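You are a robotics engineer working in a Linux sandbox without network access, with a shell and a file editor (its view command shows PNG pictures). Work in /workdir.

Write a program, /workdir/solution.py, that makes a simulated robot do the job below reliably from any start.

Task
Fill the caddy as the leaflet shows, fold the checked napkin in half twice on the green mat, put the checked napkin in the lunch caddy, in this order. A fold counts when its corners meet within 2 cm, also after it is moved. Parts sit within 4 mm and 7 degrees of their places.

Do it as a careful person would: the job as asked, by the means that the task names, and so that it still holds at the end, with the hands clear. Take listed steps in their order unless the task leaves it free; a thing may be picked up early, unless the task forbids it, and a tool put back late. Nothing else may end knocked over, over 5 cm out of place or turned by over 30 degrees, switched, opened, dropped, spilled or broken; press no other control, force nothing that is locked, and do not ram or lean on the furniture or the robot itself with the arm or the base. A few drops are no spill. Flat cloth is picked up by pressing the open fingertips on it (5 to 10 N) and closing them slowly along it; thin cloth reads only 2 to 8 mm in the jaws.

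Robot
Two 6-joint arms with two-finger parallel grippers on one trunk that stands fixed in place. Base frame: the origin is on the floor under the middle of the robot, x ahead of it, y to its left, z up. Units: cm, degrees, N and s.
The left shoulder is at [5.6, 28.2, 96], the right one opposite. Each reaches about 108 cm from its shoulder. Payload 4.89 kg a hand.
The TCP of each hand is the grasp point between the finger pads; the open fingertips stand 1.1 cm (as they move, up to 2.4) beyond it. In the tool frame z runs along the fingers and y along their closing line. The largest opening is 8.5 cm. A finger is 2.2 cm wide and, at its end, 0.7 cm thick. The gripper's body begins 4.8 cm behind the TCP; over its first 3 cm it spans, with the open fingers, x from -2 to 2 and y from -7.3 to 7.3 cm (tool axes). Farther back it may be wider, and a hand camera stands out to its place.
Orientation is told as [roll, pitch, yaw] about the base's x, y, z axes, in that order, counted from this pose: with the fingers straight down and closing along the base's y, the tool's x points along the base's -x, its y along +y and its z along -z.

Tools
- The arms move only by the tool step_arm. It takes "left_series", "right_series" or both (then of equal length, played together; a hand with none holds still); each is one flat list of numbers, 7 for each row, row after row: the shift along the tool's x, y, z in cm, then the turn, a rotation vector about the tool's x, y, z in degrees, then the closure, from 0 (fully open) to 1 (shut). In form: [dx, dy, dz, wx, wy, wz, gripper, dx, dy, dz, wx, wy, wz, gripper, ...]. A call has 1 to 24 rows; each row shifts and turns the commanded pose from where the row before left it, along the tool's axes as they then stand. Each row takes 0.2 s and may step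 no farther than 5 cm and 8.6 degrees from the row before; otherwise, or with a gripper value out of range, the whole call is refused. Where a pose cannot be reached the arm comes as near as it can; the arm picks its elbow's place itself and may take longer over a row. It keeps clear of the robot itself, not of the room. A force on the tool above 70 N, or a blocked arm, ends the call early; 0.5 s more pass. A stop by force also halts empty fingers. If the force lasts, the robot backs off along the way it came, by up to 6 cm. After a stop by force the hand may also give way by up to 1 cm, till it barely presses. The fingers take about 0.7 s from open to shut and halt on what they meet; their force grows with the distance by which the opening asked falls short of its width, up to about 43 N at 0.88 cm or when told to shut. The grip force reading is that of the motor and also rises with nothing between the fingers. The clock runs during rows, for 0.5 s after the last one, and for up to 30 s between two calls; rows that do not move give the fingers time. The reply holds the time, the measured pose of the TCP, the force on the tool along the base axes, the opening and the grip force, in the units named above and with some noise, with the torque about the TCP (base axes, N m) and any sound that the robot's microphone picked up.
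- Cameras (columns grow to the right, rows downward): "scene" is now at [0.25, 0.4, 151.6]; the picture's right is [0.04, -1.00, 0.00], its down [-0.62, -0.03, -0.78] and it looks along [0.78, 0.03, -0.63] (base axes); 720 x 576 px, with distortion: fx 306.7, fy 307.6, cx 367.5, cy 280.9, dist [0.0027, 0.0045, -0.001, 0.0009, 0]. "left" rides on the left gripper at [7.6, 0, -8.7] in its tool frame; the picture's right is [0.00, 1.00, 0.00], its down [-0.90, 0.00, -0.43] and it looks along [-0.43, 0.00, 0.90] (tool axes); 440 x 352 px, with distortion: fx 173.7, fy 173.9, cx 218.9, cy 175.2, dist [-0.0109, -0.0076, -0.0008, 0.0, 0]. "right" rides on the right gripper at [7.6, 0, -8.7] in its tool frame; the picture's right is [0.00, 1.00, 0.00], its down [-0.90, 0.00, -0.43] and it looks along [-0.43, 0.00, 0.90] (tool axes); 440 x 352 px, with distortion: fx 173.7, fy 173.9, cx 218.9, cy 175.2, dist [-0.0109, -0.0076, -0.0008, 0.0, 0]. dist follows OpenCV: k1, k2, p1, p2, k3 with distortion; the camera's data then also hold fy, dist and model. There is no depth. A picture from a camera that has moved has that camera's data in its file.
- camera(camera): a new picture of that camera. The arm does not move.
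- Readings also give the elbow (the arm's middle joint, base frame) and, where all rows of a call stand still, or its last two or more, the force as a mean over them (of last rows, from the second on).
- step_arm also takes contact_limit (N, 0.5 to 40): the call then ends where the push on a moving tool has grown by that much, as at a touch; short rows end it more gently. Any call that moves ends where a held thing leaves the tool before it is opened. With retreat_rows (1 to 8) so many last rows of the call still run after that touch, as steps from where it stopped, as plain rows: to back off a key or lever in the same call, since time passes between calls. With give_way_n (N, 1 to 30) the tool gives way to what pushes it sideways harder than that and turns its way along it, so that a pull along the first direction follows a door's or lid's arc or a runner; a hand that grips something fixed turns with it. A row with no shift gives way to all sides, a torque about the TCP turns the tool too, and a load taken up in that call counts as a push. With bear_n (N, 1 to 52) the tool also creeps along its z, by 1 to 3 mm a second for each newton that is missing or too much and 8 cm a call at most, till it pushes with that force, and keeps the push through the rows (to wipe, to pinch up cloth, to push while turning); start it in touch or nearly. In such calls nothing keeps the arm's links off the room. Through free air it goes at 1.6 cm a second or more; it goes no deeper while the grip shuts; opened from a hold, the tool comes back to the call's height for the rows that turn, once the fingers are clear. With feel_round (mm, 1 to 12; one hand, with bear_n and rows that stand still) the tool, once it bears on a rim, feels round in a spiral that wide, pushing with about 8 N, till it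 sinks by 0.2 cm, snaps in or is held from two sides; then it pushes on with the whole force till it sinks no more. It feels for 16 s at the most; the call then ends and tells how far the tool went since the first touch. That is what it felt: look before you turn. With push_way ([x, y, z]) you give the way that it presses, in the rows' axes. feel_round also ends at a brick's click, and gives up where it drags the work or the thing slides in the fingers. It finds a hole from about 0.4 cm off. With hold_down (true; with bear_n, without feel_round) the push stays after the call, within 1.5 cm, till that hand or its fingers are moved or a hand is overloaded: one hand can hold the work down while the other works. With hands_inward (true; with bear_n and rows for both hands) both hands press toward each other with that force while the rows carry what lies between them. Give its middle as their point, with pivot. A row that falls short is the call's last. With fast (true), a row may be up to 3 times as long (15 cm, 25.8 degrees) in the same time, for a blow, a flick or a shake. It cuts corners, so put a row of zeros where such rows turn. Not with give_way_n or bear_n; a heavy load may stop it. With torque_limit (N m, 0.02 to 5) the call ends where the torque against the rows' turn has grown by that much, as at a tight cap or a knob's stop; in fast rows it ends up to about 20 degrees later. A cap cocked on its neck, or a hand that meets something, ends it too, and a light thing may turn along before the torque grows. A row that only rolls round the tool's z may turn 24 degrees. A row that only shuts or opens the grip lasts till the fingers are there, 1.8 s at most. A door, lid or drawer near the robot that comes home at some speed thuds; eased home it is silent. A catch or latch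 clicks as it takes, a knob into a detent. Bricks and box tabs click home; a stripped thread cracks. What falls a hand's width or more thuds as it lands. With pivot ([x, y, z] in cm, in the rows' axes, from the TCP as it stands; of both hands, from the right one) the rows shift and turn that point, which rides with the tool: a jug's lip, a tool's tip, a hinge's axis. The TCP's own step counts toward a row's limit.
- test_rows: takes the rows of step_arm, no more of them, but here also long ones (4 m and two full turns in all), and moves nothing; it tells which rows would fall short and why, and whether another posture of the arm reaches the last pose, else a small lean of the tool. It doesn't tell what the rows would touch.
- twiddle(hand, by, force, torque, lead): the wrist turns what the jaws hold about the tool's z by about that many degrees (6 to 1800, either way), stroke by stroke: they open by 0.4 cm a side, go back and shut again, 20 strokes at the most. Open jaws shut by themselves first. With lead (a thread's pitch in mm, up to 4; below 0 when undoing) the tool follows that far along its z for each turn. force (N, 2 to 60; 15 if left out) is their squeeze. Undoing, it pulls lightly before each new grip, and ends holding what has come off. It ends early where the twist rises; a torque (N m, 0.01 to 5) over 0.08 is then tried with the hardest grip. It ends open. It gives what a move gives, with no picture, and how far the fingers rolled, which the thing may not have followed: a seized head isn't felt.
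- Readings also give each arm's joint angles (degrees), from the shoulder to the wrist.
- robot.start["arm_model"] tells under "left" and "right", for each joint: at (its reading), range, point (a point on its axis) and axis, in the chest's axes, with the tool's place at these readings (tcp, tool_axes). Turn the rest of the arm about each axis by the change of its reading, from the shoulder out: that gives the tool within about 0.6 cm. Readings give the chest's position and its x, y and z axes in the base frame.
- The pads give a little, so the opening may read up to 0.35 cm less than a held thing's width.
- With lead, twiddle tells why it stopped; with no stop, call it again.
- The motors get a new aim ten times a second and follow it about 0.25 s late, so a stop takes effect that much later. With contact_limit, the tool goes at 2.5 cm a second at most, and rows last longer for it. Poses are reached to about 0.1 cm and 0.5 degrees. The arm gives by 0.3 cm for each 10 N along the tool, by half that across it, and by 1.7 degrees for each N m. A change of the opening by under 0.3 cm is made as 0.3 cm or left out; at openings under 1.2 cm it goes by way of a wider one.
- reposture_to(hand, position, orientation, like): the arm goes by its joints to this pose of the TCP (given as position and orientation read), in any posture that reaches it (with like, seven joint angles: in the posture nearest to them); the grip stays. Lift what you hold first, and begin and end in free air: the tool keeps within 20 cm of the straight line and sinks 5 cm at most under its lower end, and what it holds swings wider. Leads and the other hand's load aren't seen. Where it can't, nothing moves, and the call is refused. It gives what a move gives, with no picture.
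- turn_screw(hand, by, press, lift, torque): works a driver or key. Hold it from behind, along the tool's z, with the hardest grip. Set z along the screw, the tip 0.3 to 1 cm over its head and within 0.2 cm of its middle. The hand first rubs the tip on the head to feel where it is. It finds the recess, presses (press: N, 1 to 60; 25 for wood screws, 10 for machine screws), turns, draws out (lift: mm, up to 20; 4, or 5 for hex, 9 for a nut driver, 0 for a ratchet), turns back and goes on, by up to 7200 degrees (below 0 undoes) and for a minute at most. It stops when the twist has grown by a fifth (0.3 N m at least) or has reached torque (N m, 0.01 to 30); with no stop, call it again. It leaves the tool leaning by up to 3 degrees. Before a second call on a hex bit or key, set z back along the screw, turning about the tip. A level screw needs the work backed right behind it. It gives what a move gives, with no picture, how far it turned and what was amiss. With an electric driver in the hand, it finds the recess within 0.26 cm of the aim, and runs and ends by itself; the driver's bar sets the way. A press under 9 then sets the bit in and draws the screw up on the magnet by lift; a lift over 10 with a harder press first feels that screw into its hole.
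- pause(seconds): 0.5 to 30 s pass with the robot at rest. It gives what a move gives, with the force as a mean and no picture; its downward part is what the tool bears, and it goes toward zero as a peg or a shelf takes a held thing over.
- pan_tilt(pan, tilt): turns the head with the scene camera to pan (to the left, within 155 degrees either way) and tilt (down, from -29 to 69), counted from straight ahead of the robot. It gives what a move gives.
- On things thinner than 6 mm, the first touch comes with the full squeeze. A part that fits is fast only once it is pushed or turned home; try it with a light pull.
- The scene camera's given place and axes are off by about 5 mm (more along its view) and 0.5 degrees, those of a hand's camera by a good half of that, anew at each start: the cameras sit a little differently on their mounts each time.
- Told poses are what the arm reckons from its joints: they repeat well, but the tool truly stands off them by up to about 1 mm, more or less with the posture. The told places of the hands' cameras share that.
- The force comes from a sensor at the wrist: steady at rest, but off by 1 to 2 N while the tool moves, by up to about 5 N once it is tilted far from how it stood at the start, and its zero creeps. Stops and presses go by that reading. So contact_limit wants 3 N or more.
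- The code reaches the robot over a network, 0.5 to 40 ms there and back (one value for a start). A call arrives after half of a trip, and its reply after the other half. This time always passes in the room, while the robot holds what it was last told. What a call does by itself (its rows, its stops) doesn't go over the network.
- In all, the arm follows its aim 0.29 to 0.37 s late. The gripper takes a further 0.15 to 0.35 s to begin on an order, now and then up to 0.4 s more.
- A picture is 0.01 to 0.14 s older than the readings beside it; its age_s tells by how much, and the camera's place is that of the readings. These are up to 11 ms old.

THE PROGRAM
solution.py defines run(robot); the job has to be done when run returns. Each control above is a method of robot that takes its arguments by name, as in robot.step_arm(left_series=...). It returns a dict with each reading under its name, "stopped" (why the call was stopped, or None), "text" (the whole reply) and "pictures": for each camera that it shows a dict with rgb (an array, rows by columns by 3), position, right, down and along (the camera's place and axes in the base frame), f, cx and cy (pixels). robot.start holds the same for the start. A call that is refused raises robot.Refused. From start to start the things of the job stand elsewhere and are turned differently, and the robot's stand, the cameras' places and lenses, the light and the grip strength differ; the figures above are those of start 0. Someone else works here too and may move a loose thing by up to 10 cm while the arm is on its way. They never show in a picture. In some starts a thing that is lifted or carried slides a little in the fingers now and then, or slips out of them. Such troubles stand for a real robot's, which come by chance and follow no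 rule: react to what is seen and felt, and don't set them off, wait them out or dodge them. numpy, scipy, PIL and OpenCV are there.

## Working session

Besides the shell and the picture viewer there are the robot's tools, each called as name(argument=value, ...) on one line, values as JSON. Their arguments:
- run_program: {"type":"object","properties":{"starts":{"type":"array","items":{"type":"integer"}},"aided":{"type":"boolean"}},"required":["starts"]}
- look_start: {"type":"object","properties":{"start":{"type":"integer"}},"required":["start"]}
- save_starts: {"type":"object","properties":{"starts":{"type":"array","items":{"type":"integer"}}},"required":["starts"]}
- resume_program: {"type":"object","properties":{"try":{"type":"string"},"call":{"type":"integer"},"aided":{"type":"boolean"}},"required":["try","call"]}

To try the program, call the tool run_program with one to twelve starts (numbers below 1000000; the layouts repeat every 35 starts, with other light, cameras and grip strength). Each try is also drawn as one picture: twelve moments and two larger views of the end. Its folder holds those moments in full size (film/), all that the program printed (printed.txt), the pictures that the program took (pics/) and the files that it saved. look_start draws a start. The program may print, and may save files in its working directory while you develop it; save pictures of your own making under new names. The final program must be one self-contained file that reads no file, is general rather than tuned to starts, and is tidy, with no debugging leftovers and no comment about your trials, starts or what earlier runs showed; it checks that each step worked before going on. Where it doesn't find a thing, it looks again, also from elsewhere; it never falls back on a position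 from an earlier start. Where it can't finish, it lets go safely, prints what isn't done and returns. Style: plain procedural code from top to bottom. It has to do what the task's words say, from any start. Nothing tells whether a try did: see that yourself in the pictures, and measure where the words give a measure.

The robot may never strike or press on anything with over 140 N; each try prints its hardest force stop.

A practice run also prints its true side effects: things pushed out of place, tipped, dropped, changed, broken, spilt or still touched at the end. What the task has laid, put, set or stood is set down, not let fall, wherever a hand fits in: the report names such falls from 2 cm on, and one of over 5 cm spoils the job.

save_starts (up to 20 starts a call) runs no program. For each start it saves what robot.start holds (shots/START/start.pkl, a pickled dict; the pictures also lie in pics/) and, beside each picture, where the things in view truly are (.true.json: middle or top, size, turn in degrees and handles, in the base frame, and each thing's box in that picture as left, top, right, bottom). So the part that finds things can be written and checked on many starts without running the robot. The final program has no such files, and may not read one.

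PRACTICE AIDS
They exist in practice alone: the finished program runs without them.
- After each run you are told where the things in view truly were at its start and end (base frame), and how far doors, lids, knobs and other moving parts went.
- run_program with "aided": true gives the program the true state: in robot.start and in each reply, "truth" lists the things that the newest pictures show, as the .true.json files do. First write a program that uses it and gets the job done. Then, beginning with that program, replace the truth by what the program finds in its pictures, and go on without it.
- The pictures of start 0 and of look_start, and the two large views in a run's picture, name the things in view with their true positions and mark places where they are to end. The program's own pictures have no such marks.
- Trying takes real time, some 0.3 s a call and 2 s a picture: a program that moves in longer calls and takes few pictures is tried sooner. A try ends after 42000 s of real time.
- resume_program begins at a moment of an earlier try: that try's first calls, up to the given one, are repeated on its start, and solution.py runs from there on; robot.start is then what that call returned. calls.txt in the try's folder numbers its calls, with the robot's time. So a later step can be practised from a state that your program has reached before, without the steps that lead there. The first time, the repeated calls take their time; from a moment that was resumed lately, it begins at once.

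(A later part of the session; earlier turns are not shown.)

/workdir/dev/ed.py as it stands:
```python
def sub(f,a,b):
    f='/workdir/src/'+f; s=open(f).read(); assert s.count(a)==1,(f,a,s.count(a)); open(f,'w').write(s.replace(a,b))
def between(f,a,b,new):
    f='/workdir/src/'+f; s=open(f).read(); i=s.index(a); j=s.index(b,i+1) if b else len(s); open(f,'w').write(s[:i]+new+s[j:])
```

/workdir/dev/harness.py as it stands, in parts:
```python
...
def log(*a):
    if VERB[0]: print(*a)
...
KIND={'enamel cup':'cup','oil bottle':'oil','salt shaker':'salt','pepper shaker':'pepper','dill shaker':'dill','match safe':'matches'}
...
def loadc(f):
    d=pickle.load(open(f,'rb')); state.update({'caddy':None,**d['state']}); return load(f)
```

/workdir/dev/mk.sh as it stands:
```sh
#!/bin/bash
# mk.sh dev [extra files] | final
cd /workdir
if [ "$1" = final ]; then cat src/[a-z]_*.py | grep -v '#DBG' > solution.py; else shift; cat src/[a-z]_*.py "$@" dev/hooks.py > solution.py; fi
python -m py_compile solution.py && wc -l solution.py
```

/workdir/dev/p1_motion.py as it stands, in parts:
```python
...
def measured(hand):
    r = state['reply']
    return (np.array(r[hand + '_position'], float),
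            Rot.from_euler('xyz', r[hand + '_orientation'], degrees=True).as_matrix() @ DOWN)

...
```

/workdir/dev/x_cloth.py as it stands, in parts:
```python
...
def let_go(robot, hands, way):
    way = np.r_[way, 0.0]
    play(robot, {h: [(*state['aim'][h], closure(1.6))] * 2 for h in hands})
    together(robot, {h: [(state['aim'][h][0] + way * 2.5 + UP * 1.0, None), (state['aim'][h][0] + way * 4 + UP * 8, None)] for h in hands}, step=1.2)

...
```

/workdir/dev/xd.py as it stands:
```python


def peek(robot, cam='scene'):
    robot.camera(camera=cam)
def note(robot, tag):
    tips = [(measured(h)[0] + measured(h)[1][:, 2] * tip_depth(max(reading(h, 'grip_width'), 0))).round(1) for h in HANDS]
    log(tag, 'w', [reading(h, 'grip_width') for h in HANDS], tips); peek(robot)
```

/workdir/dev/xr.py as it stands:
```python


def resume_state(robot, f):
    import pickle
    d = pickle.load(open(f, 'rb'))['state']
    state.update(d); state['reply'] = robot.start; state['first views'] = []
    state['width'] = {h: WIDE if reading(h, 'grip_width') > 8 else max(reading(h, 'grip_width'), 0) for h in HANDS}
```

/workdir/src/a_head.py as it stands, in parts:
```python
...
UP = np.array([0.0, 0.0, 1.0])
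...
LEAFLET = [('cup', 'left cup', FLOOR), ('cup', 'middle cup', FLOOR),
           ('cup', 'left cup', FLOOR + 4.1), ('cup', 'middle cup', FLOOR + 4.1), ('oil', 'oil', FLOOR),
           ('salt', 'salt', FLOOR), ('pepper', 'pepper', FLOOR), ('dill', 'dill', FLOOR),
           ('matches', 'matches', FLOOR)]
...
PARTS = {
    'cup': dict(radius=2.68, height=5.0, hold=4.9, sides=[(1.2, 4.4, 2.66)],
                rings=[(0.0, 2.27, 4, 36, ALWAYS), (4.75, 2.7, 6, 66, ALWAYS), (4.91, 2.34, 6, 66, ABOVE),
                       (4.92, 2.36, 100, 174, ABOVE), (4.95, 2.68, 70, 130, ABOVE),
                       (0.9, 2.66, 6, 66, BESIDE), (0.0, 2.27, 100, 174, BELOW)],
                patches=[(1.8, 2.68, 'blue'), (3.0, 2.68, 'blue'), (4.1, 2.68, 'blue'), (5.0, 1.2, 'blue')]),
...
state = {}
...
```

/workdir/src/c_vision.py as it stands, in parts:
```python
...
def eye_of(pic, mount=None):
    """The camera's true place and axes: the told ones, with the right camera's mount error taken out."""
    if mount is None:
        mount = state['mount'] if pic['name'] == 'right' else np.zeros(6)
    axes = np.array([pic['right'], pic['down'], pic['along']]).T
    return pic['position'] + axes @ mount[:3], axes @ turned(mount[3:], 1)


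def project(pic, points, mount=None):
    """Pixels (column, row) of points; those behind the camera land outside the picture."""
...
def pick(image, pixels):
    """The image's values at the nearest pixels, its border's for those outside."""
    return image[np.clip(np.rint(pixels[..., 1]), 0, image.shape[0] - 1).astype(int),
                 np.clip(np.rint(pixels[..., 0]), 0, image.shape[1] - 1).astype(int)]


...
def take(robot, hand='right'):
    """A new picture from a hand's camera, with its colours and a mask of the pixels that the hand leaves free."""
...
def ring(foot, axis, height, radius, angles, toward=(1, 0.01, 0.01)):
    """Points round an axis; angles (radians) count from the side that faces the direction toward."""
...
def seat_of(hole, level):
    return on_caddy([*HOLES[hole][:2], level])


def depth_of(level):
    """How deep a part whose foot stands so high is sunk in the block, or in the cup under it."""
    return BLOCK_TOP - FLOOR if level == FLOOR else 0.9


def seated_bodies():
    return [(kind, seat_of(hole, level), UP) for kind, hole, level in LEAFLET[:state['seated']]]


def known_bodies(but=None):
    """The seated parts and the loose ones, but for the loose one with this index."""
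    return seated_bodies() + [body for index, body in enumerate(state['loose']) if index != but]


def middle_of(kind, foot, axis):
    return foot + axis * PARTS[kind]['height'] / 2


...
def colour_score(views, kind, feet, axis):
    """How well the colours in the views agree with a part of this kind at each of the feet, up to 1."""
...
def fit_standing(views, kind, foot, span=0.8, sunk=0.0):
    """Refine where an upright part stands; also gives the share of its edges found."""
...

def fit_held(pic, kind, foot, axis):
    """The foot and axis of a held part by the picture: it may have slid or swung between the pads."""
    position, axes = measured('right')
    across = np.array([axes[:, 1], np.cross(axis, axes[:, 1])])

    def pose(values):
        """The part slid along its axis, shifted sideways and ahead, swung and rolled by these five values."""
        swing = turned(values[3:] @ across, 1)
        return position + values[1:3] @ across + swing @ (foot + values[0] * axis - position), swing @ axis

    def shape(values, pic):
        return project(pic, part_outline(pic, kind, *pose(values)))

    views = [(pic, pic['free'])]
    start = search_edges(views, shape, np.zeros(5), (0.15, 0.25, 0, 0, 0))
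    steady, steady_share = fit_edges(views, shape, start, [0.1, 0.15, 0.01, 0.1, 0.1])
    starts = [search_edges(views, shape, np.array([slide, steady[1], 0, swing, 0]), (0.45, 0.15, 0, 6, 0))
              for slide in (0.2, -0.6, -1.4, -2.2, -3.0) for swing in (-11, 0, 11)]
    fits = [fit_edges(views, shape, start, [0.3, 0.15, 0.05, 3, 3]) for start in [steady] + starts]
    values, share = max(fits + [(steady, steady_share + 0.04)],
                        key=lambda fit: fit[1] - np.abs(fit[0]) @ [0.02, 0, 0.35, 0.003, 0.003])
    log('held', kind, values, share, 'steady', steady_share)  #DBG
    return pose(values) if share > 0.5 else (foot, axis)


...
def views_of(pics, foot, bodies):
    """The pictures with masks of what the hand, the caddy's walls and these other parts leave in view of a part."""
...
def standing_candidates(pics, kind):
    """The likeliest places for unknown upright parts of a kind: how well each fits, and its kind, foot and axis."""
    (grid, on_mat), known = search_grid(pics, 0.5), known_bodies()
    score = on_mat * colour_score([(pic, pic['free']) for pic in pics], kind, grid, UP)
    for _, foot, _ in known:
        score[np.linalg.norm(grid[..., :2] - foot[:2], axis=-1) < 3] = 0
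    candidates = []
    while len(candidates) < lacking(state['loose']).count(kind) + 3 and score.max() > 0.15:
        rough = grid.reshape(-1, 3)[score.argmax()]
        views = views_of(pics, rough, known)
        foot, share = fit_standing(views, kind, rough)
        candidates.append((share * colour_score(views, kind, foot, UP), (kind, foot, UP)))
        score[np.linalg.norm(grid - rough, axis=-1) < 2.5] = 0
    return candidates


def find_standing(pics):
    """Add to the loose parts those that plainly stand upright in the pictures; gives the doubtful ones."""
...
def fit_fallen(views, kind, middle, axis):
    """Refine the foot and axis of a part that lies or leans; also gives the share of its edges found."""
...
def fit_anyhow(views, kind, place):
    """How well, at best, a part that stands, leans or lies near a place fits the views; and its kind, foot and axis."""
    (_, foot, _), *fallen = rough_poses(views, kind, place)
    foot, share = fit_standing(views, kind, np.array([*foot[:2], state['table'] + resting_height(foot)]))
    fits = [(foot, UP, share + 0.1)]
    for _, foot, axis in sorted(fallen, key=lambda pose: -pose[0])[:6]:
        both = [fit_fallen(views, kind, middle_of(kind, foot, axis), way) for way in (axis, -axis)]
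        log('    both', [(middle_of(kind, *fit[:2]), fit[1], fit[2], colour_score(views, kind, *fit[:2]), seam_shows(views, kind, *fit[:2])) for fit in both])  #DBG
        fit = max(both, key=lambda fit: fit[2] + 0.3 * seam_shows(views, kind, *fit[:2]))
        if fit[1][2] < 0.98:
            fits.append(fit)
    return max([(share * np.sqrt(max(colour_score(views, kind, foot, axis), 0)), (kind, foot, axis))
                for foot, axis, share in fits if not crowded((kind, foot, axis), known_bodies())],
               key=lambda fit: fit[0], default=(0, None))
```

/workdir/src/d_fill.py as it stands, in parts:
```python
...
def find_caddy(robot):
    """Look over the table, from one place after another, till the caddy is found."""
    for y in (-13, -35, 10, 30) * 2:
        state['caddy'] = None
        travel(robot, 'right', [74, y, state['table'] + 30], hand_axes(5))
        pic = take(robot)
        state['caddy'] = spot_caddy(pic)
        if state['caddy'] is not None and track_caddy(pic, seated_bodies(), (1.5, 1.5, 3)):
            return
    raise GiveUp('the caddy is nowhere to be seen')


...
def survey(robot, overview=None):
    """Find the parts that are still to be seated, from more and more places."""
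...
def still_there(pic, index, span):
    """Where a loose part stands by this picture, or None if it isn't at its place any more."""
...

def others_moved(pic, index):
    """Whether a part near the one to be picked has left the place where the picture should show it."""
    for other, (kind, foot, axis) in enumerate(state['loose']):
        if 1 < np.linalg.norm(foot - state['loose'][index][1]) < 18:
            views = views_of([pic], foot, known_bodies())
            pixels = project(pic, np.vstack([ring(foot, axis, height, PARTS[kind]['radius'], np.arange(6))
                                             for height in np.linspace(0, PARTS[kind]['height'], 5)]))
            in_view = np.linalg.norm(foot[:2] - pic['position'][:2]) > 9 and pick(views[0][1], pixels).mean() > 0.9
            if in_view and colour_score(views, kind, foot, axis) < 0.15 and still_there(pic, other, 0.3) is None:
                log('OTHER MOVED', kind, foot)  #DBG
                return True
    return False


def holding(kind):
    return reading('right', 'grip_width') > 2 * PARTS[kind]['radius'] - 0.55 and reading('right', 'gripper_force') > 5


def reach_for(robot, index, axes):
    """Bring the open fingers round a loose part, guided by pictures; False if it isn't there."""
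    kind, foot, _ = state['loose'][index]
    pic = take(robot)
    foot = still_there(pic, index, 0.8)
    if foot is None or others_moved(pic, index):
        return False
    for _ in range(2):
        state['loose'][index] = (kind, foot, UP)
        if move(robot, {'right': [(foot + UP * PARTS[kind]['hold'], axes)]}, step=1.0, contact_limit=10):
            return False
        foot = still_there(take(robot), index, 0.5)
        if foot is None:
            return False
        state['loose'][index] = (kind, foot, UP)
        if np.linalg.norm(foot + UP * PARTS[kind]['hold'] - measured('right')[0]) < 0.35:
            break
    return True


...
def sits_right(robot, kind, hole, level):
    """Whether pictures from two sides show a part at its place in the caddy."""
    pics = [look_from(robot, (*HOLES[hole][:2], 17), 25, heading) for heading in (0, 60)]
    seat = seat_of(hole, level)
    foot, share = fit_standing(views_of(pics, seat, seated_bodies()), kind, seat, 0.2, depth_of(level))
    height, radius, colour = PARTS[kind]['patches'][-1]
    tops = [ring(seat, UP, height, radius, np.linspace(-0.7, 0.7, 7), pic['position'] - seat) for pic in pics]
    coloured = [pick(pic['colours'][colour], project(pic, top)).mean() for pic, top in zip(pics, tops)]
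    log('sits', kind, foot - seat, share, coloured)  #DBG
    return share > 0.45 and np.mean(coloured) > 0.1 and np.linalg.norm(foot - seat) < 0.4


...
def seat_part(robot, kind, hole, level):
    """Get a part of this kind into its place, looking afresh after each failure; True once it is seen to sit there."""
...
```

View /workdir/dev/a.png

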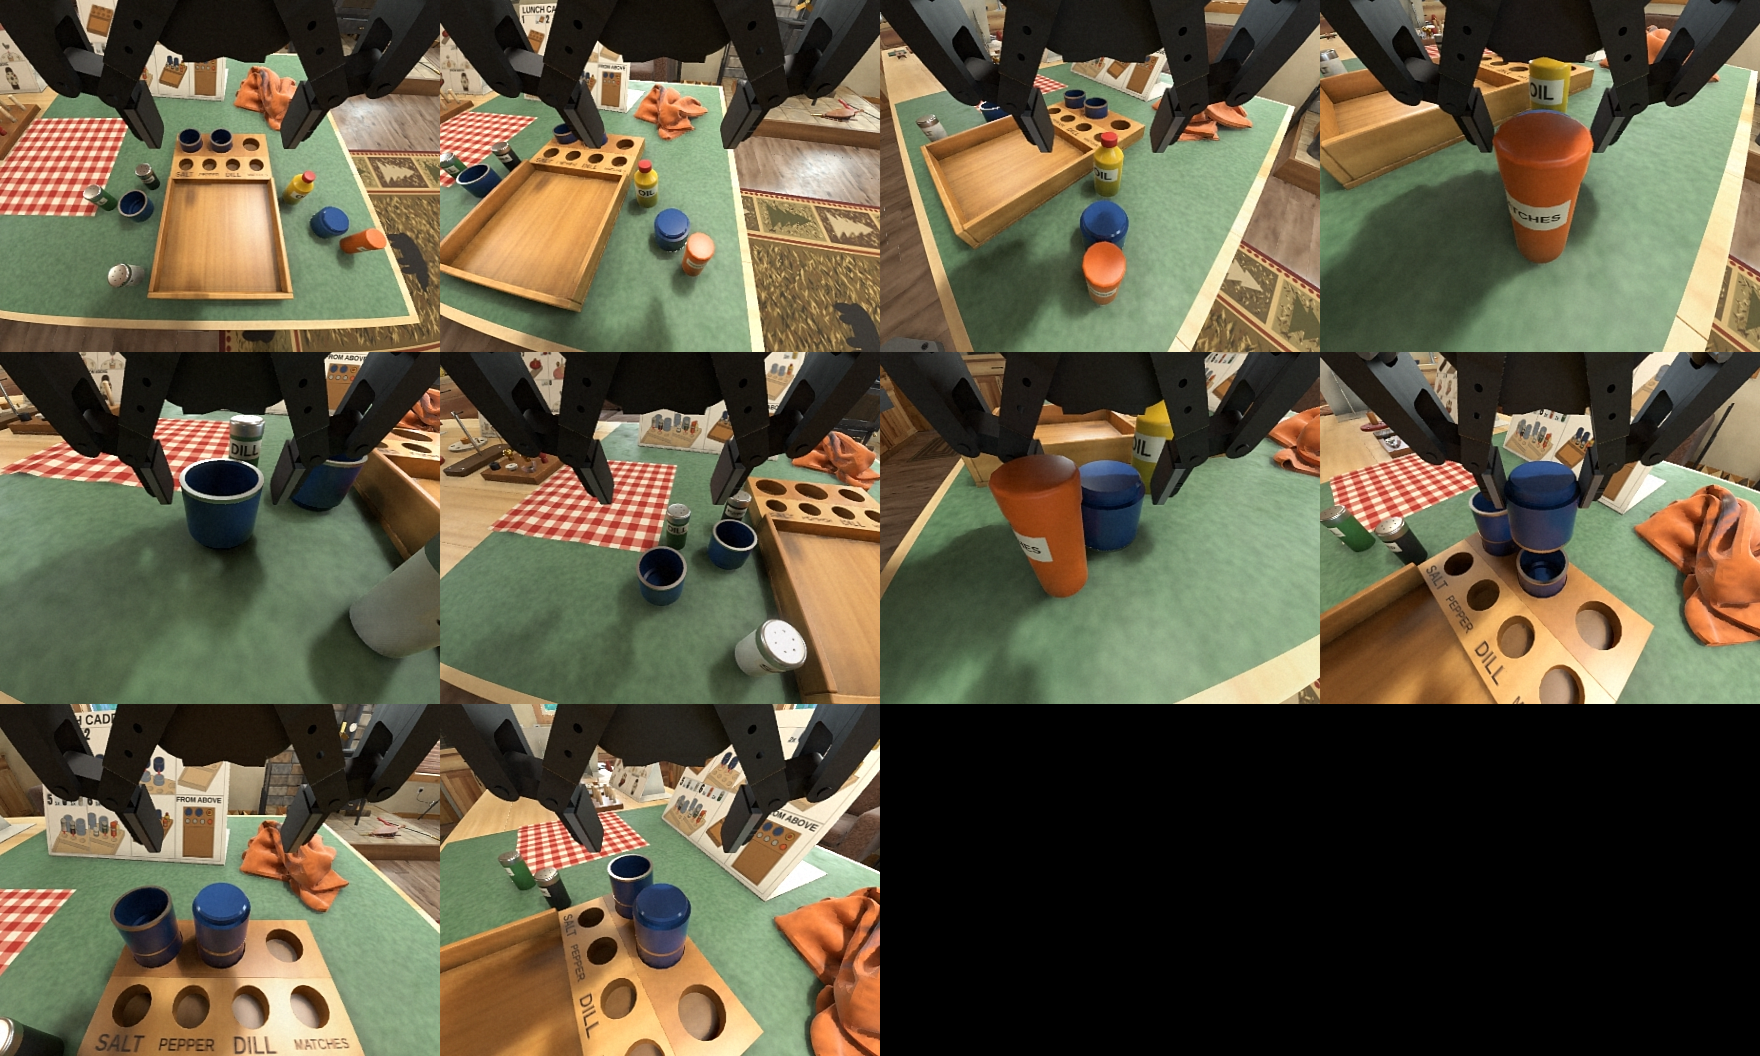

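```bash
cd /workdir && cat > dev/t61.py <<'E'
exec(open('/workdir/dev/harness.py').read())
import re,os
def rim_shows(views, foot):
    out=[]
    for pic, free in views:
        toward = eye_of(pic)[0] - foot
        angles=np.linspace(-1.0,1.0,15)
        pixels = project(pic, [ring(foot, UP, 4.9, r, angles, toward) for r in np.linspace(1.5,3.5,21)]).astype(np.float32)
        if pick(free,pixels).mean()>0.8:
            v=cv2.remap(pic['rgb'],pixels[...,0],pixels[...,1],cv2.INTER_CUBIC)
            red=np.median(np.log(np.maximum(v[...,0],0)+6),axis=1)
            out.append(red[6:15].max()-max(red[:3].mean(),red[-3:].mean()))
    return out
def test(R,ns):
    pics=[loadc(R+'c%03d.pkl'%n) for n in ns]
    state['loose']=[]
    tp=[]
    for p in pics:
        for t in p['truth']:
            if t['name'] in KIND and 'centre' in t and not any(np.allclose(t['centre'],u['centre'],atol=0.3) for u in tp): tp.append(t)
    for t in tp:
        if t['name']=='enamel cup' and t['centre'][2]<76.8:
            foot=np.array([*t['centre'][:2],state['table']])
            views=views_of(pics,foot,seated_bodies())
            f,s=fit_standing(views,'cup',foot)
            f2,a2,s2=fit_fallen(views,'cup',f+UP*2.5,-UP)
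            print(R[-13:],ns[0],'tilt',t['tilt'],'up %.2f down %.2f'%(s,s2),'col %.2f'%colour_score(views,'cup',f,UP),a2,np.array(rim_shows(views,f)))
R='/workdir/runs/046_start636/'
for ns in ((88,90,92),(107,109,111),(143,145,147),(200,202,204),(101,),(137,),(214,),(216,)): test(R,ns)
for R in sorted(glob.glob('/workdir/runs/04[56]_*/')): test(R,(5,15,17))
E
python dev/t61.py
```

```text
046_start636/ 88 tilt 0 up 0.71 down 0.62 col 0.97 [ 0.04  0.06 -1.  ] [1.53 1.61 1.56]
046_start636/ 88 tilt 180 up 0.43 down 0.73 col 0.92 [-0.02  0.01 -1.  ] [-0.32 -0.25]
046_start636/ 107 tilt 0 up 0.73 down 0.61 col 0.97 [ 0.04  0.05 -1.  ] [1.53 1.58 1.59]
046_start636/ 107 tilt 180 up 0.45 down 0.75 col 0.89 [-0.02  0.01 -1.  ] [-0.3   0.12]
046_start636/ 143 tilt 180 up 0.43 down 0.73 col 0.94 [-0.03  0.01 -1.  ] [-0.2 -0.1]
046_start636/ 200 tilt 180 up 0.48 down 0.77 col 0.93 [-0.02  0.01 -1.  ] [-0.36  0.11]
046_start636/ 101 tilt 0 up 0.35 down 0.30 col 0.08 [-0.01 -0.18 -0.98] []
046_start636/ 101 tilt 180 up 0.46 down 0.61 col 0.56 [-0.08 -0.03 -1.  ] [-0.62]
046_start636/ 137 tilt 180 up 0.49 down 0.56 col 0.42 [ 0.04  0.03 -1.  ] [-0.58]
046_start636/ 214 tilt 180 up 0.49 down 0.71 col 0.75 [ 0.01  0.02 -1.  ] [-0.61]
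046_start636/ 216 tilt 180 up 0.27 down 0.42 col 0.75 [ 0.12 -0.02 -0.99] [-0.28]
045_start618/ 5 tilt 0 up 0.82 down 0.65 col 0.97 [ 0.04  0.08 -1.  ] [1.47 1.79]
045_start618/ 5 tilt 0 up 0.60 down 0.57 col 0.99 [ 0.07  0.04 -1.  ] [1.63 1.53 1.41]
045_start618/ 5 tilt 0 up 0.61 down 0.61 col 0.91 [ 0.02 -0.06 -1.  ] [1.42 1.48]
045_start618/ 5 tilt 0 up 0.64 down 0.64 col 0.82 [ 0.08 -0.02 -1.  ] [1.4  1.55]
045_start619/ 5 tilt 0 up 0.82 down 0.60 col 1.00 [ 0.02  0.06 -1.  ] [1.39 1.54]
045_start619/ 5 tilt 0 up 0.70 down 0.56 col 0.96 [-0.01  0.01 -1.  ] [1.29 1.12 1.24]
045_start619/ 5 tilt 0 up 0.70 down 0.67 col 0.87 [ 0.04 -0.   -1.  ] [1.28 1.16]
045_start619/ 5 tilt 0 up 0.70 down 0.64 col 0.82 [ 0.03 -0.02 -1.  ] [1.38 1.29]
045_start620/ 5 tilt 0 up 0.72 down 0.69 col 1.00 [ 0.03  0.06 -1.  ] [1.8  1.25]
045_start620/ 5 tilt 0 up 0.78 down 0.64 col 0.99 [ 0.05  0.02 -1.  ] [1.31 1.07 1.39]
045_start620/ 5 tilt 0 up 0.74 down 0.63 col 0.92 [ 0.03 -0.   -1.  ] [1.5  1.61]
045_start620/ 5 tilt 0 up 0.66 down 0.63 col 0.84 [ 0.06 -0.02 -1.  ] [1.1  1.74]
045_start621/ 5 tilt 0 up 0.80 down 0.63 col 0.99 [ 0.03  0.05 -1.  ] [1.29 1.4 ]
045_start621/ 5 tilt 0 up 0.77 down 0.59 col 0.94 [ 0.03  0.02 -1.  ] [1.37 1.05 1.36]
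045_start621/ 5 tilt 0 up 0.68 down 0.66 col 0.78 [ 0.05 -0.   -1.  ] [1.16 1.23]
045_start621/ 5 tilt 0 up 0.69 down 0.60 col 0.94 [ 0.02  0.01 -1.  ] [1.42 1.3 ]
045_start622/ 5 tilt 0 up 0.74 down 0.58 col 1.00 [ 0.03  0.05 -1.  ] [1.66 1.46]
045_start622/ 5 tilt 0 up 0.66 down 0.61 col 0.93 [ 0.04  0.03 -1.  ] [1.24 1.01 1.53]
045_start622/ 5 tilt 0 up 0.74 down 0.62 col 0.85 [ 0.  0. -1.] [1.38 0.92]
045_start622/ 5 tilt 0 up 0.74 down 0.65 col 0.90 [ 0.05 -0.02 -1.  ] [1.42 1.39]
045_start623/ 5 tilt 0 up 0.83 down 0.67 col 0.98 [ 0.02  0.07 -1.  ] [1.31 1.47]
045_start623/ 5 tilt 0 up 0.69 down 0.58 col 0.95 [ 0.04  0.04 -1.  ] [1.39 1.17 1.4 ]
045_start623/ 5 tilt 0 up 0.66 down 0.60 col 0.83 [ 0.04  0.02 -1.  ] [1.06 1.51]
045_start623/ 5 tilt 0 up 0.72 down 0.61 col 0.95 [ 0.05 -0.   -1.  ] [1.52 1.6 ]
045_start624/ 5 tilt 0 up 0.79 down 0.62 col 0.99 [ 0.03  0.07 -1.  ] [1.88 1.35]
045_start624/ 5 tilt 0 up 0.70 down 0.58 col 0.96 [ 0.05  0.05 -1.  ] [1.26 1.35 1.34]
045_start624/ 5 tilt 0 up 0.72 down 0.63 col 0.91 [ 0.04  0.01 -1.  ] [1.49 1.4 ]
045_start624/ 5 tilt 0 up 0.72 down 0.62 col 0.88 [ 0.06 -0.   -1.  ] [1.28 1.64]
045_start625/ 5 tilt 0 up 0.78 down 0.69 col 0.97 [ 0.04  0.06 -1.  ] [1.88 1.49]
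045_start625/ 5 tilt 0 up 0.80 down 0.64 col 0.97 [ 0.05  0.03 -1.  ] [1.56 1.45 1.57]
045_start625/ 5 tilt 0 up 0.77 down 0.54 col 0.79 [-0. -0. -1.] [1.58 0.88]
045_start625/ 5 tilt 0 up 0.70 down 0.66 col 0.76 [ 0.05 -0.03 -1.  ] [1.52 1.61]
045_start626/ 5 tilt 0 up 0.91 down 0.66 col 1.00 [ 0.02  0.07 -1.  ] [1.69 1.88]
045_start626/ 5 tilt 0 up 0.66 down 0.59 col 0.98 [ 0.02  0.02 -1.  ] [1.37 0.91 1.53]
045_start626/ 5 tilt 0 up 0.69 down 0.61 col 0.94 [ 0.07  0.01 -1.  ] [1.6  1.55]
045_start626/ 5 tilt 0 up 0.73 down 0.63 col 0.98 [ 0.08 -0.02 -1.  ] [1.58 1.64]
045_start627/ 5 tilt 0 up 0.80 down 0.63 col 0.95 [ 0.04  0.06 -1.  ] [1.31 1.32]
045_start627/ 5 tilt 0 up 0.63 down 0.59 col 0.95 [-0.01  0.   -1.  ] [1.27 1.11 1.26]
045_start627/ 5 tilt 0 up 0.65 down 0.63 col 0.84 [ 0.05  0.03 -1.  ] [1.08 1.53]
045_start627/ 5 tilt 0 up 0.70 down 0.61 col 0.94 [ 0.07 -0.   -1.  ] [1.31 1.38]
045_start628/ 5 tilt 0 up 0.84 down 0.69 col 0.99 [ 0.03  0.07 -1.  ] [1.62 1.65]
045_start628/ 5 tilt 0 up 0.72 down 0.59 col 0.96 [ 0.03  0.03 -1.  ] [1.3  1.26 1.43]
045_start628/ 5 tilt 0 up 0.71 down 0.65 col 0.81 [ 0.05  0.   -1.  ] [1.45 1.45]
045_start628/ 5 tilt 0 up 0.76 down 0.66 col 0.99 [ 0.06 -0.01 -1.  ] [1.68 1.55]
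045_start629/ 5 tilt 0 up 0.87 down 0.70 col 1.00 [ 0.02  0.07 -1.  ] [1.4  1.56]
045_start629/ 5 tilt 0 up 0.72 down 0.58 col 0.97 [ 0.05  0.04 -1.  ] [1.33 1.16 1.31]
045_start629/ 5 tilt 0 up 0.69 down 0.69 col 0.91 [ 0.04 -0.02 -1.  ] [1.28 1.15]
045_start629/ 5 tilt 0 up 0.76 down 0.69 col 0.98 [ 0.05 -0.01 -1.  ] [1.45 1.45]
046_start630/ 5 tilt 0 up 0.82 down 0.60 col 0.97 [ 0.04  0.06 -1.  ] [1.65 1.48]
046_start630/ 5 tilt 0 up 0.72 down 0.61 col 0.91 [ 0.04  0.05 -1.  ] [1.46 1.6  1.4 ]
046_start630/ 5 tilt 0 up 0.66 down 0.64 col 0.76 [ 0.05  0.   -1.  ] [1.41 1.65]
046_start630/ 5 tilt 0 up 0.70 down 0.60 col 0.84 [ 0.03 -0.   -1.  ] [1.12 1.55]
046_start631/ 5 tilt 0 up 0.78 down 0.60 col 0.94 [ 0.03  0.06 -1.  ] [1.57 1.35]
046_start631/ 5 tilt 0 up 0.65 down 0.59 col 0.91 [ 0.05  0.02 -1.  ] [1.52 1.4  1.46]
046_start631/ 5 tilt 0 up 0.66 down 0.69 col 0.90 [ 0.06  0.02 -1.  ] [1.38 1.75]
046_start631/ 5 tilt 0 up 0.57 down 0.57 col 0.80 [ 0.    0.03 -1.  ] [1.03 1.58]
046_start632/ 5 tilt 0 up 0.93 down 0.69 col 1.00 [ 0.02  0.07 -1.  ] [1.7  1.67]
046_start632/ 5 tilt 0 up 0.68 down 0.57 col 0.96 [ 0.03  0.02 -1.  ] [1.3  0.94 1.4 ]
046_start632/ 5 tilt 0 up 0.70 down 0.60 col 0.79 [ 0.06  0.   -1.  ] [1.41 1.45]
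046_start632/ 5 tilt 0 up 0.66 down 0.60 col 0.84 [ 0.06 -0.01 -1.  ] [0.41 1.68]
046_start633/ 5 tilt 0 up 0.82 down 0.66 col 0.95 [ 0.02  0.05 -1.  ] [1.62 1.55]
046_start633/ 5 tilt 0 up 0.67 down 0.63 col 0.99 [ 0.03  0.02 -1.  ] [1.19 0.8  1.25]
046_start633/ 5 tilt 0 up 0.68 down 0.66 col 0.75 [ 0.05  0.01 -1.  ] [1.24 1.37]
046_start633/ 5 tilt 0 up 0.66 down 0.64 col 0.56 [ 0.03 -0.01 -1.  ] [1.54 1.4 ]
046_start634/ 5 tilt 0 up 0.86 down 0.69 col 1.00 [ 0.02  0.08 -1.  ] [1.58 1.72]
046_start634/ 5 tilt 0 up 0.74 down 0.65 col 0.99 [ 0.06  0.05 -1.  ] [1.48 1.63 1.47]
046_start634/ 5 tilt 0 up 0.78 down 0.48 col 0.88 [ 0.01 -0.05 -1.  ] [1.52 0.96]
046_start634/ 5 tilt 0 up 0.69 down 0.66 col 0.64 [ 0.04 -0.03 -1.  ] [1.53 0.97]
046_start635/ 5 tilt 0 up 0.79 down 0.64 col 0.95 [ 0.04  0.06 -1.  ] [1.2  1.35]
046_start635/ 5 tilt 0 up 0.69 down 0.61 col 0.93 [ 0.01 -0.01 -1.  ] [1.25 1.01 1.26]
046_start635/ 5 tilt 0 up 0.68 down 0.65 col 0.90 [ 0.05  0.01 -1.  ] [1.18 1.31]
046_start635/ 5 tilt 0 up 0.74 down 0.67 col 0.97 [ 0.04 -0.01 -1.  ] [1.35 1.35]
046_start636/ 5 tilt 0 up 0.81 down 0.67 col 0.99 [ 0.04  0.07 -1.  ] [1.91 1.39]
046_start636/ 5 tilt 0 up 0.74 down 0.62 col 0.98 [ 0.04  0.05 -1.  ] [1.55 1.63 1.61]
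046_start636/ 5 tilt 0 up 0.73 down 0.62 col 0.86 [ 0.03 -0.07 -1.  ] [1.68 1.51]
046_start636/ 5 tilt 0 up 0.74 down 0.68 col 0.98 [ 0.07 -0.03 -1.  ] [1.79 1.84]
046_start637/ 5 tilt 0 up 0.77 down 0.68 col 1.00 [ 0.03  0.06 -1.  ] [1.68 1.56]
046_start637/ 5 tilt 0 up 0.71 down 0.59 col 0.98 [ 0.04  0.01 -1.  ] [1.39 1.13 1.29]
046_start637/ 5 tilt 0 up 0.78 down 0.56 col 0.86 [ 0.  0. -1.] [1.65 0.97]
046_start637/ 5 tilt 0 up 0.68 down 0.61 col 1.00 [ 0.04 -0.02 -1.  ] [1.39 1.56]
046_start638/ 5 tilt 0 up 0.80 down 0.65 col 0.98 [ 0.03  0.06 -1.  ] [1.52 1.66]
046_start638/ 5 tilt 0 up 0.75 down 0.57 col 0.99 [ 0.02  0.02 -1.  ] [1.41 1.16 1.44]
046_start638/ 5 tilt 0 up 0.72 down 0.67 col 0.85 [ 0.04  0.02 -1.  ] [1.31 1.64]
046_start638/ 5 tilt 0 up 0.70 down 0.66 col 0.78 [ 0.06  0.   -1.  ] [1.14 1.68]
046_start639/ 5 tilt 0 up 0.86 down 0.67 col 0.99 [ 0.04  0.07 -1.  ] [1.56 1.98]
046_start639/ 5 tilt 0 up 0.77 down 0.66 col 0.96 [ 0.05  0.03 -1.  ] [1.52 1.41 1.44]
046_start639/ 5 tilt 0 up 0.65 down 0.60 col 0.95 [ 0.06  0.   -1.  ] [1.53 1.52]
046_start639/ 5 tilt 0 up 0.71 down 0.71 col 0.99 [ 0.05 -0.02 -1.  ] [1.47 1.6 ]
046_start640/ 5 tilt 0 up 0.79 down 0.66 col 0.99 [ 0.03  0.07 -1.  ] [1.75 1.4 ]
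046_start640/ 5 tilt 0 up 0.71 down 0.64 col 0.96 [ 0.05  0.05 -1.  ] [1.43 1.53 1.53]
046_start640/ 5 tilt 0 up 0.75 down 0.64 col 0.74 [ 0.04  0.02 -1.  ] [1.18 1.65]
046_start640/ 5 tilt 0 up 0.73 down 0.66 col 0.96 [ 0.07 -0.02 -1.  ] [1.72 1.62]
046_start641/ 5 tilt 0 up 0.84 down 0.65 col 0.99 [ 0.03  0.07 -1.  ] [1.62 1.77]
046_start641/ 5 tilt 0 up 0.71 down 0.64 col 0.98 [ 0.05  0.03 -1.  ] [1.52 1.45 1.44]
046_start641/ 5 tilt 0 up 0.84 down 0.53 col 0.83 [ 0.06 -0.02 -1.  ] [1.57 1.11]
046_start641/ 5 tilt 0 up 0.71 down 0.59 col 0.83 [ 0.04 -0.01 -1.  ] [1.83 1.62]
```

```bash
cd /workdir && cat dev/xr1.py dev/xn.py dev/xt.py | head -120; sed -n 80,92p runs/046_start636/calls.txt | cut -c1-160
```

```text
_play = play
def play(robot, ways, **o):
    r = _play(robot, ways, **o)
    log('   play', r, [reading(h, 'grip_width') for h in HANDS], [reading(h, 'force') for h in HANDS])
    return r
def run(robot):
    resume_state(robot, '/workdir/runs/037_start1024/c250.pkl')
    napkin = napkin_in(take(robot))
    corners = corners_if(napkin, 15, 15)
    log('napkin', napkin, corners)
    lay_in_tray(robot, corners)


def run(robot):
    import glob, pickle
    t = robot.start['time_s']
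    for log_file in sorted(glob.glob('/workdir/runs/042_*/log.txt')):
        for line in open(log_file):
            if 'table edge' in line and abs(float(line.split()[1]) - t) < 3:
                folder = log_file[:-8]; n = int(line.split()[0])
    f = min(f for f in glob.glob(folder + '/c*.pkl') if int(f[-7:-4]) > n)
    resume_state(robot, f)
    state['width']['right'] = 0
    corners = fold_napkin(robot)
    print(folder, corners is not None and stow_napkin(robot, corners))
    let_go(robot)


def topple(robot, count, seed):
    rng = np.random.default_rng(seed)
    order = rng.permutation(len(LEAFLET))[:count]
    for k in order:
        kind, hole, level = LEAFLET[k]
        seat = seat_of(hole, FLOOR)
        keep = state['loose']
        plan = max([plan_grasp(i, seat) for i, b in enumerate(state['loose']) if b[0] == kind], key=lambda o: o[0])[1]
        if plan is None: continue
        index, tilt, heading, seat_heading = plan
        start = state['loose'][index][1]
        grasp = pick_up(robot, index, hand_axes(tilt, heading))
        if grasp is None: continue
        share = rng.choice([0.0, 0.0, rng.uniform(0.1, 0.75), rng.uniform(0.1, 0.75), rng.uniform(0.1, 0.75)])
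        goal = start + (on_caddy([0, 0, 0]) - start) * share * 1.3
        goal[2] = state['table'] + 4
        if not carry(robot, kind, grasp, goal, heading): continue
        p, A = measured('right')
        ang = rng.uniform(0, 360)
        R = turned(turned(UP, ang)[:, 0], rng.uniform(28, 36) + 10 * (kind == 'cup'))
        move(robot, {'right': [within_reach('right', p, R @ A)]})
        set_jaws(robot, ['right'], [WIDE, WIDE])
        shift(robot, ['right'], UP * 4)
        log('TOPPLED', kind, goal)
        state['loose'] = [b for b in state['loose'] if np.linalg.norm(b[1][:2] - goal[:2]) > 9] + [b for b in state['loose'] if np.linalg.norm(b[1][:2] - goal[:2]) <= 9]


def seed_of(robot):
    return int(robot.start['pictures']['scene']['rgb'].astype(int).sum() % 100000)
80 152.1 s step_arm
81 152.1 s camera
82 154.4 s step_arm
83 156.2 s step_arm
84 158.3 s step_arm
85 160.8 s pause
86 161.7 s step_arm
87 163.6 s step_arm
88 163.6 s camera
89 166.0 s step_arm
90 166.1 s camera
91 169.2 s step_arm
92 169.3 s camera
```

```bash
cd /workdir && python - <<'E'
exec(open('/workdir/dev/ed.py').read())
sub('c_vision.py','''def fit_held(pic''','''def lacks_rim(views, kind, foot):
    """Whether a cup that is taken to stand upright shows its pale rim in none of the views of its top."""
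    paler = []
    for pic, free in views if kind == 'cup' else ():
        pixels = project(pic, [ring(foot, UP, PARTS[kind]['height'] - 0.1, radius, np.linspace(-1, 1, 15),
                                    eye_of(pic)[0] - foot) for radius in np.linspace(1.5, 3.5, 21)])
        if pick(free, pixels).mean() > 0.8:
            red = np.log(np.median(pick(pic['rgb'][..., 0], pixels), axis=1) + 6)
            paler.append(red[6:15].max() - max(red[:3].mean(), red[-3:].mean()))
    log('rim', paler) if paler else None  #DBG
    return max(paler, default=1) < 0.5


def fit_held(pic''')
sub('c_vision.py','''        candidates.append((share * colour_score(views, kind, foot, UP), (kind, foot, UP)))
''','''        worth = share * colour_score(views, kind, foot, UP)
        candidates.append((min(worth, 0.3) if lacks_rim(views, kind, foot) else worth, (kind, foot, UP)))
''')
sub('c_vision.py','''    fits = [(foot, UP, share + 0.1)]
''','''    upturned = lacks_rim(views, kind, foot)
    fits = [fit_fallen(views, kind, middle_of(kind, foot, UP), -UP) if upturned else (foot, UP, share + 0.1)]
''')
between('d_fill.py','def others_moved','def holding(','''def share_in_view(pic, index):
    """How much of a loose part the hand, the caddy and the other parts leave in view."""
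    kind, foot, axis = state['loose'][index]
    points = np.vstack([ring(foot, axis, height, PARTS[kind]['radius'], np.arange(6))
                        for height in np.linspace(0, PARTS[kind]['height'], 5)])
    return pick(views_of([pic], foot, known_bodies())[0][1], project(pic, points)).mean()


def others_moved(pic, index):
    """Whether a part near the one to be picked has left the place where the picture should show it."""
    for other, (kind, foot, axis) in enumerate(state['loose']):
        near = 1 < np.linalg.norm(foot - state['loose'][index][1]) < 18
        if near and np.linalg.norm(foot[:2] - pic['position'][:2]) > 9 and share_in_view(pic, other) > 0.9:
            colour = colour_score(views_of([pic], foot, known_bodies()), kind, foot, axis)
            if colour < 0.15 and still_there(pic, other, 0.3) is None:
                log('OTHER MOVED', kind, foot)  #DBG
                return True
    return False


''')
sub('d_fill.py','''        foot = still_there(take(robot), index, 0.5)
        if foot is None:
            return False
''','''        pic = take(robot)
        log('in view', share_in_view(pic, index))  #DBG
        foot = still_there(pic, index, 0.5)
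        if foot is None:
            return share_in_view(pic, index) < 0.3
''')
sub('d_fill.py','''    foot, share = fit_standing(views_of(pics, seat, seated_bodies()), kind, seat, 0.2, depth_of(level))
''','''    views = views_of(pics, seat, seated_bodies())
    foot, share = fit_standing(views, kind, seat, 0.2, depth_of(level))
    if lacks_rim(views, kind, foot):
        return False
''')
E
cat > dev/t62.py <<'E'
exec(open('/workdir/dev/harness.py').read())
import re
got=[]
def log(*a):
    if a[0]=='rim': got.append(a[1])
sv=[];sr=[];sh=[]
for R in sorted(glob.glob('/workdir/runs/04[256]_*/')):
    L=open(R+'log.txt').read().split('\n')
    for i,l in enumerate(L):
        w=l.split()
        if len(w)>3 and w[2]=='sits' and w[3]=='cup':
            n=int(w[0]); pics=[loadc(R+'c%03d.pkl'%k) for k in (n-2,n)]
            kind,hole,level=LEAFLET[state['seated']]; seat=seat_of(hole,level)
            views=views_of(pics,seat,seated_bodies()); foot,share=fit_standing(views,kind,seat,0.2,depth_of(level))
            got.clear(); lacks_rim(views,kind,foot); sr.append((max(got[0]) if got else 9,R[-13:],n))
        if len(w)>3 and w[2]=='grip':
            n=int(w[0])-1
            try: p=loadc(R+'c%03d.pkl'%n)
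            except: continue
            pos=measured('right')[0]
            k=np.argmin([np.linalg.norm(b[1][:2]-pos[:2]) for b in state['loose']])
            sh.append((round(share_in_view(p,k),2),state['loose'][k][0],R[-13:],n))
    pics=[loadc(R+'c%03d.pkl'%k) for k in (5,15,17)]
    for t in pics[0]['truth']:
        if t['name']=='enamel cup':
            foot=np.array([*t['centre'][:2],state['table']]); state['loose']=[]
            views=views_of(pics,foot,[]); f,s=fit_standing(views,'cup',foot)
            got.clear(); lacks_rim(views,'cup',f); sv.append((max(got[0]) if got else 9,R[-13:]))
print(sorted(sr)[:6],len(sr),sum(s[0]==9 for s in sr)); print(sorted(sv)[:6],len(sv)); print(sorted(sh)[:8],np.median([s[0] for s in sh]))
R='/workdir/runs/046_start636/'
for n in (103,139,159,177,196):
    p=loadc(R+'c%03d.pkl'%n); k=[i for i,b in enumerate(state['loose']) if b[0]=='cup' and b[1][1]<-20][0]; print(share_in_view(p,k))
pics=[loadc(R+'c%03d.pkl'%k) for k in (88,90,92)]; state['loose']=[]
print(find_standing(pics), got[-6:])
E
python dev/t62.py
```

```text
[(np.float32(-0.1338749), '046_start636/', 247), (np.float32(0.39572048), '042_start612/', 46), (np.float32(0.49402237), '042_start616/', 33), (np.float32(0.52129984), '045_start622/', 87), (np.float32(0.5276003), '045_start624/', 66), (np.float32(0.5745969), '042_start612/', 80)] 144 0
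[(np.float32(1.2132578), '045_start621/'), (np.float32(1.2197955), '046_start635/'), (np.float32(1.2366626), '045_start619/'), (np.float32(1.2376115), '046_start633/'), (np.float32(1.2451086), '045_start627/'), (np.float32(1.2465324), '045_start619/')] 144
[(np.float64(0.1), 'cup', '046_start639/', 77), (np.float64(0.17), 'cup', '042_start612/', 67), (np.float64(0.2), 'cup', '045_start619/', 49), (np.float64(0.2), 'cup', '42_start1039/', 50), (np.float64(0.5), 'cup', '046_start636/', 216), (np.float64(0.53), 'pepper', '046_start639/', 142), (np.float64(0.57), 'cup', '046_start634/', 69), (np.float64(0.57), 'pepper', '045_start629/', 119)] 1.0
0.0
0.03333333333333333
0.03333333333333333
0.0
0.0
[('cup', array([ 75.1 , -28.96,  73.93]), array([0., 0., 1.])), ('cup', array([ 77.62, -29.09,  73.93]), array([0., 0., 1.])), ('salt', array([66.71,  8.09, 73.93]), array([0., 0., 1.]))] [[np.float32(1.787597), np.float32(1.6095712)], [np.float32(1.4295683), np.float32(1.5559978), np.float32(1.507519)], [np.float32(-0.36457872), np.float32(0.08786106)], [np.float32(-0.039052963), np.float32(-0.108067036)], [np.float32(-0.11206722), np.float32(-0.116752625), np.float32(0.9778731)]]
```

```bash
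cd /workdir && python - <<'E'
exec(open('/workdir/dev/ed.py').read())
between('c_vision.py','def lacks_rim','def fit_held','''def lacks_rim(views, kind, foot):
    """Whether a cup that is taken to stand upright shows its pale rim in none of the views of its top."""
    inside, wall = (4.9, 1.6), (4.0, 2.68)
    circles, paler = [inside, wall, *np.linspace((4.9, 2.1), (4.9, 2.9), 9)], []
    for pic, free in views if kind == 'cup' else ():
        toward = eye_of(pic)[0] - foot
        pixels = project(pic, [ring(foot, UP, *circle, np.linspace(-1, 1, 15), toward) for circle in circles])
        if pick(free, pixels).mean() > 0.8:
            red = np.log(np.median(pick(pic['rgb'][..., 0], pixels), axis=1) + 6)
            paler.append(red[2:].max() - red[:2].max())
    log('rim', paler) if paler else None  #DBG
    return max(paler, default=1) < 0.5


''')
E
python dev/t62.py | sed 's/np.float32//g; s/np.float64//g'
```

```text
[((0.01600027), '046_start636/', 247), ((0.5998893), '042_start612/', 46), ((0.6126752), '042_start616/', 33), ((0.6286087), '042_start610/', 33), ((0.6367059), '045_start628/', 34), ((0.64331484), '042_start617/', 33)] 144 0
[((1.0986123), '046_start635/'), ((1.1300755), '045_start621/'), ((1.2506905), '042_start616/'), ((1.2642794), '046_start633/'), ((1.2689576), '046_start633/'), ((1.2740607), '042_start613/')] 144
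[((0.1), 'cup', '046_start639/', 77), ((0.17), 'cup', '042_start612/', 67), ((0.2), 'cup', '045_start619/', 49), ((0.2), 'cup', '42_start1039/', 50), ((0.5), 'cup', '046_start636/', 216), ((0.53), 'pepper', '046_start639/', 142), ((0.57), 'cup', '046_start634/', 69), ((0.57), 'pepper', '045_start629/', 119)] 1.0
0.0
0.03333333333333333
0.03333333333333333
0.0
0.0
[('cup', array([ 75.1 , -28.96,  73.93]), array([0., 0., 1.])), ('cup', array([ 77.62, -29.09,  73.93]), array([0., 0., 1.])), ('salt', array([66.71,  8.09, 73.93]), array([0., 0., 1.]))] [[(1.8820062), (1.6928196)], [(1.5616474), (1.7865376), (1.5660872)], [(-0.3646431), (0.08786106)], [(-0.06538248), (-0.010695457)], [(0.054067135), (-0.11778307), (0.34830666)]]
```

```bash
cd /workdir && python - <<'E'
exec(open('/workdir/dev/ed.py').read())
sub('c_vision.py','return max(paler, default=1) < 0.5','return max(paler, default=1) < 0.35')
E
cat > dev/xu.py <<'E'


def run(robot):
    resume_state(robot, '/workdir/runs/046_start636/c088.pkl')
    state['width']['right'] = 4.7
    survey(robot)
    while state['seated'] < 5 and seat_part(robot, *LEAFLET[state['seated']]):
        state['seated'] += 1
    print(state['seated'])
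    let_go(robot)
E
dev/mk.sh dev dev/xd.py dev/xr.py dev/xu.py
```

```text
1749 solution.py
```

resume_program(try="046_start636", call=85, aided=true)

```text
start 636: the program ran to its end; ended at 741 s after 272 calls; force stops 0; side effects: none; picture: runs/047_start636/film.png
truly, at the start (base frame, cm): salt shaker middle [66.1, 7.3, 77.3], turned -73.0 degrees; pepper shaker middle [84.7, 7.7, 77.3], turned -87.0 degrees; dill shaker middle [79.6, 16.3, 77.3], turned -85.0 degrees; match safe middle [71.3, -33.1, 77.8], turned -74.0 degrees; oil bottle middle [81.7, -23.8, 78.8], turned -76.0 degrees; enamel cup middle [71.9, 17.3, 76.5], turned -85.0 degrees; enamel cup middle [78.2, 8.8, 76.5], turned -99.0 degrees; enamel cup middle [69.0, -26.0, 76.5], turned -104.0 degrees; enamel cup middle [83.2, -34.3, 76.5], turned -63.0 degrees; checked napkin middle [92.0, 33.9, 74.0], its own corners [[77.0, 48.8, 74.2], [77.0, 19.0, 74.0], [107.0, 18.9, 74.0], [107.0, 49.0, 74.0]], 100% lying open; green mat top [102.5, 3.5, 74.0], turned -90.0 degrees; lunch caddy top [74.2, -8.0, 74.6], turned -90.0 degrees; lunch caddy middle [80.5, -8.0, 76.0], turned -90.0 degrees
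truly, at the end (base frame, cm): salt shaker middle [66.1, 7.3, 77.3], turned -73.0 degrees; pepper shaker middle [84.7, 7.7, 77.3], turned -87.0 degrees; dill shaker middle [79.6, 16.3, 77.3], turned -85.0 degrees; match safe middle [71.3, -33.1, 77.8], turned -74.0 degrees; oil bottle middle [81.7, -23.8, 78.8], turned -76.0 degrees; enamel cup middle [94.5, -0.6, 77.1], turned -85.0 degrees; enamel cup middle [94.5, -0.6, 81.2], turned -120.0 degrees; enamel cup middle [75.3, -29.3, 76.5], turned 95.0 degrees; enamel cup middle [94.6, -8.0, 77.1], turned -46.0 degrees; checked napkin middle [92.0, 33.9, 74.0], its own corners [[77.0, 48.8, 74.2], [77.0, 19.0, 74.0], [107.0, 18.9, 74.0], [107.0, 49.0, 74.0]], 100% lying open; green mat top [102.5, 3.5, 74.0], turned -90.0 degrees; lunch caddy top [74.2, -8.0, 74.6], turned -90.0 degrees; lunch caddy middle [80.5, -8.0, 76.0], turned -90.0 degrees
3
```

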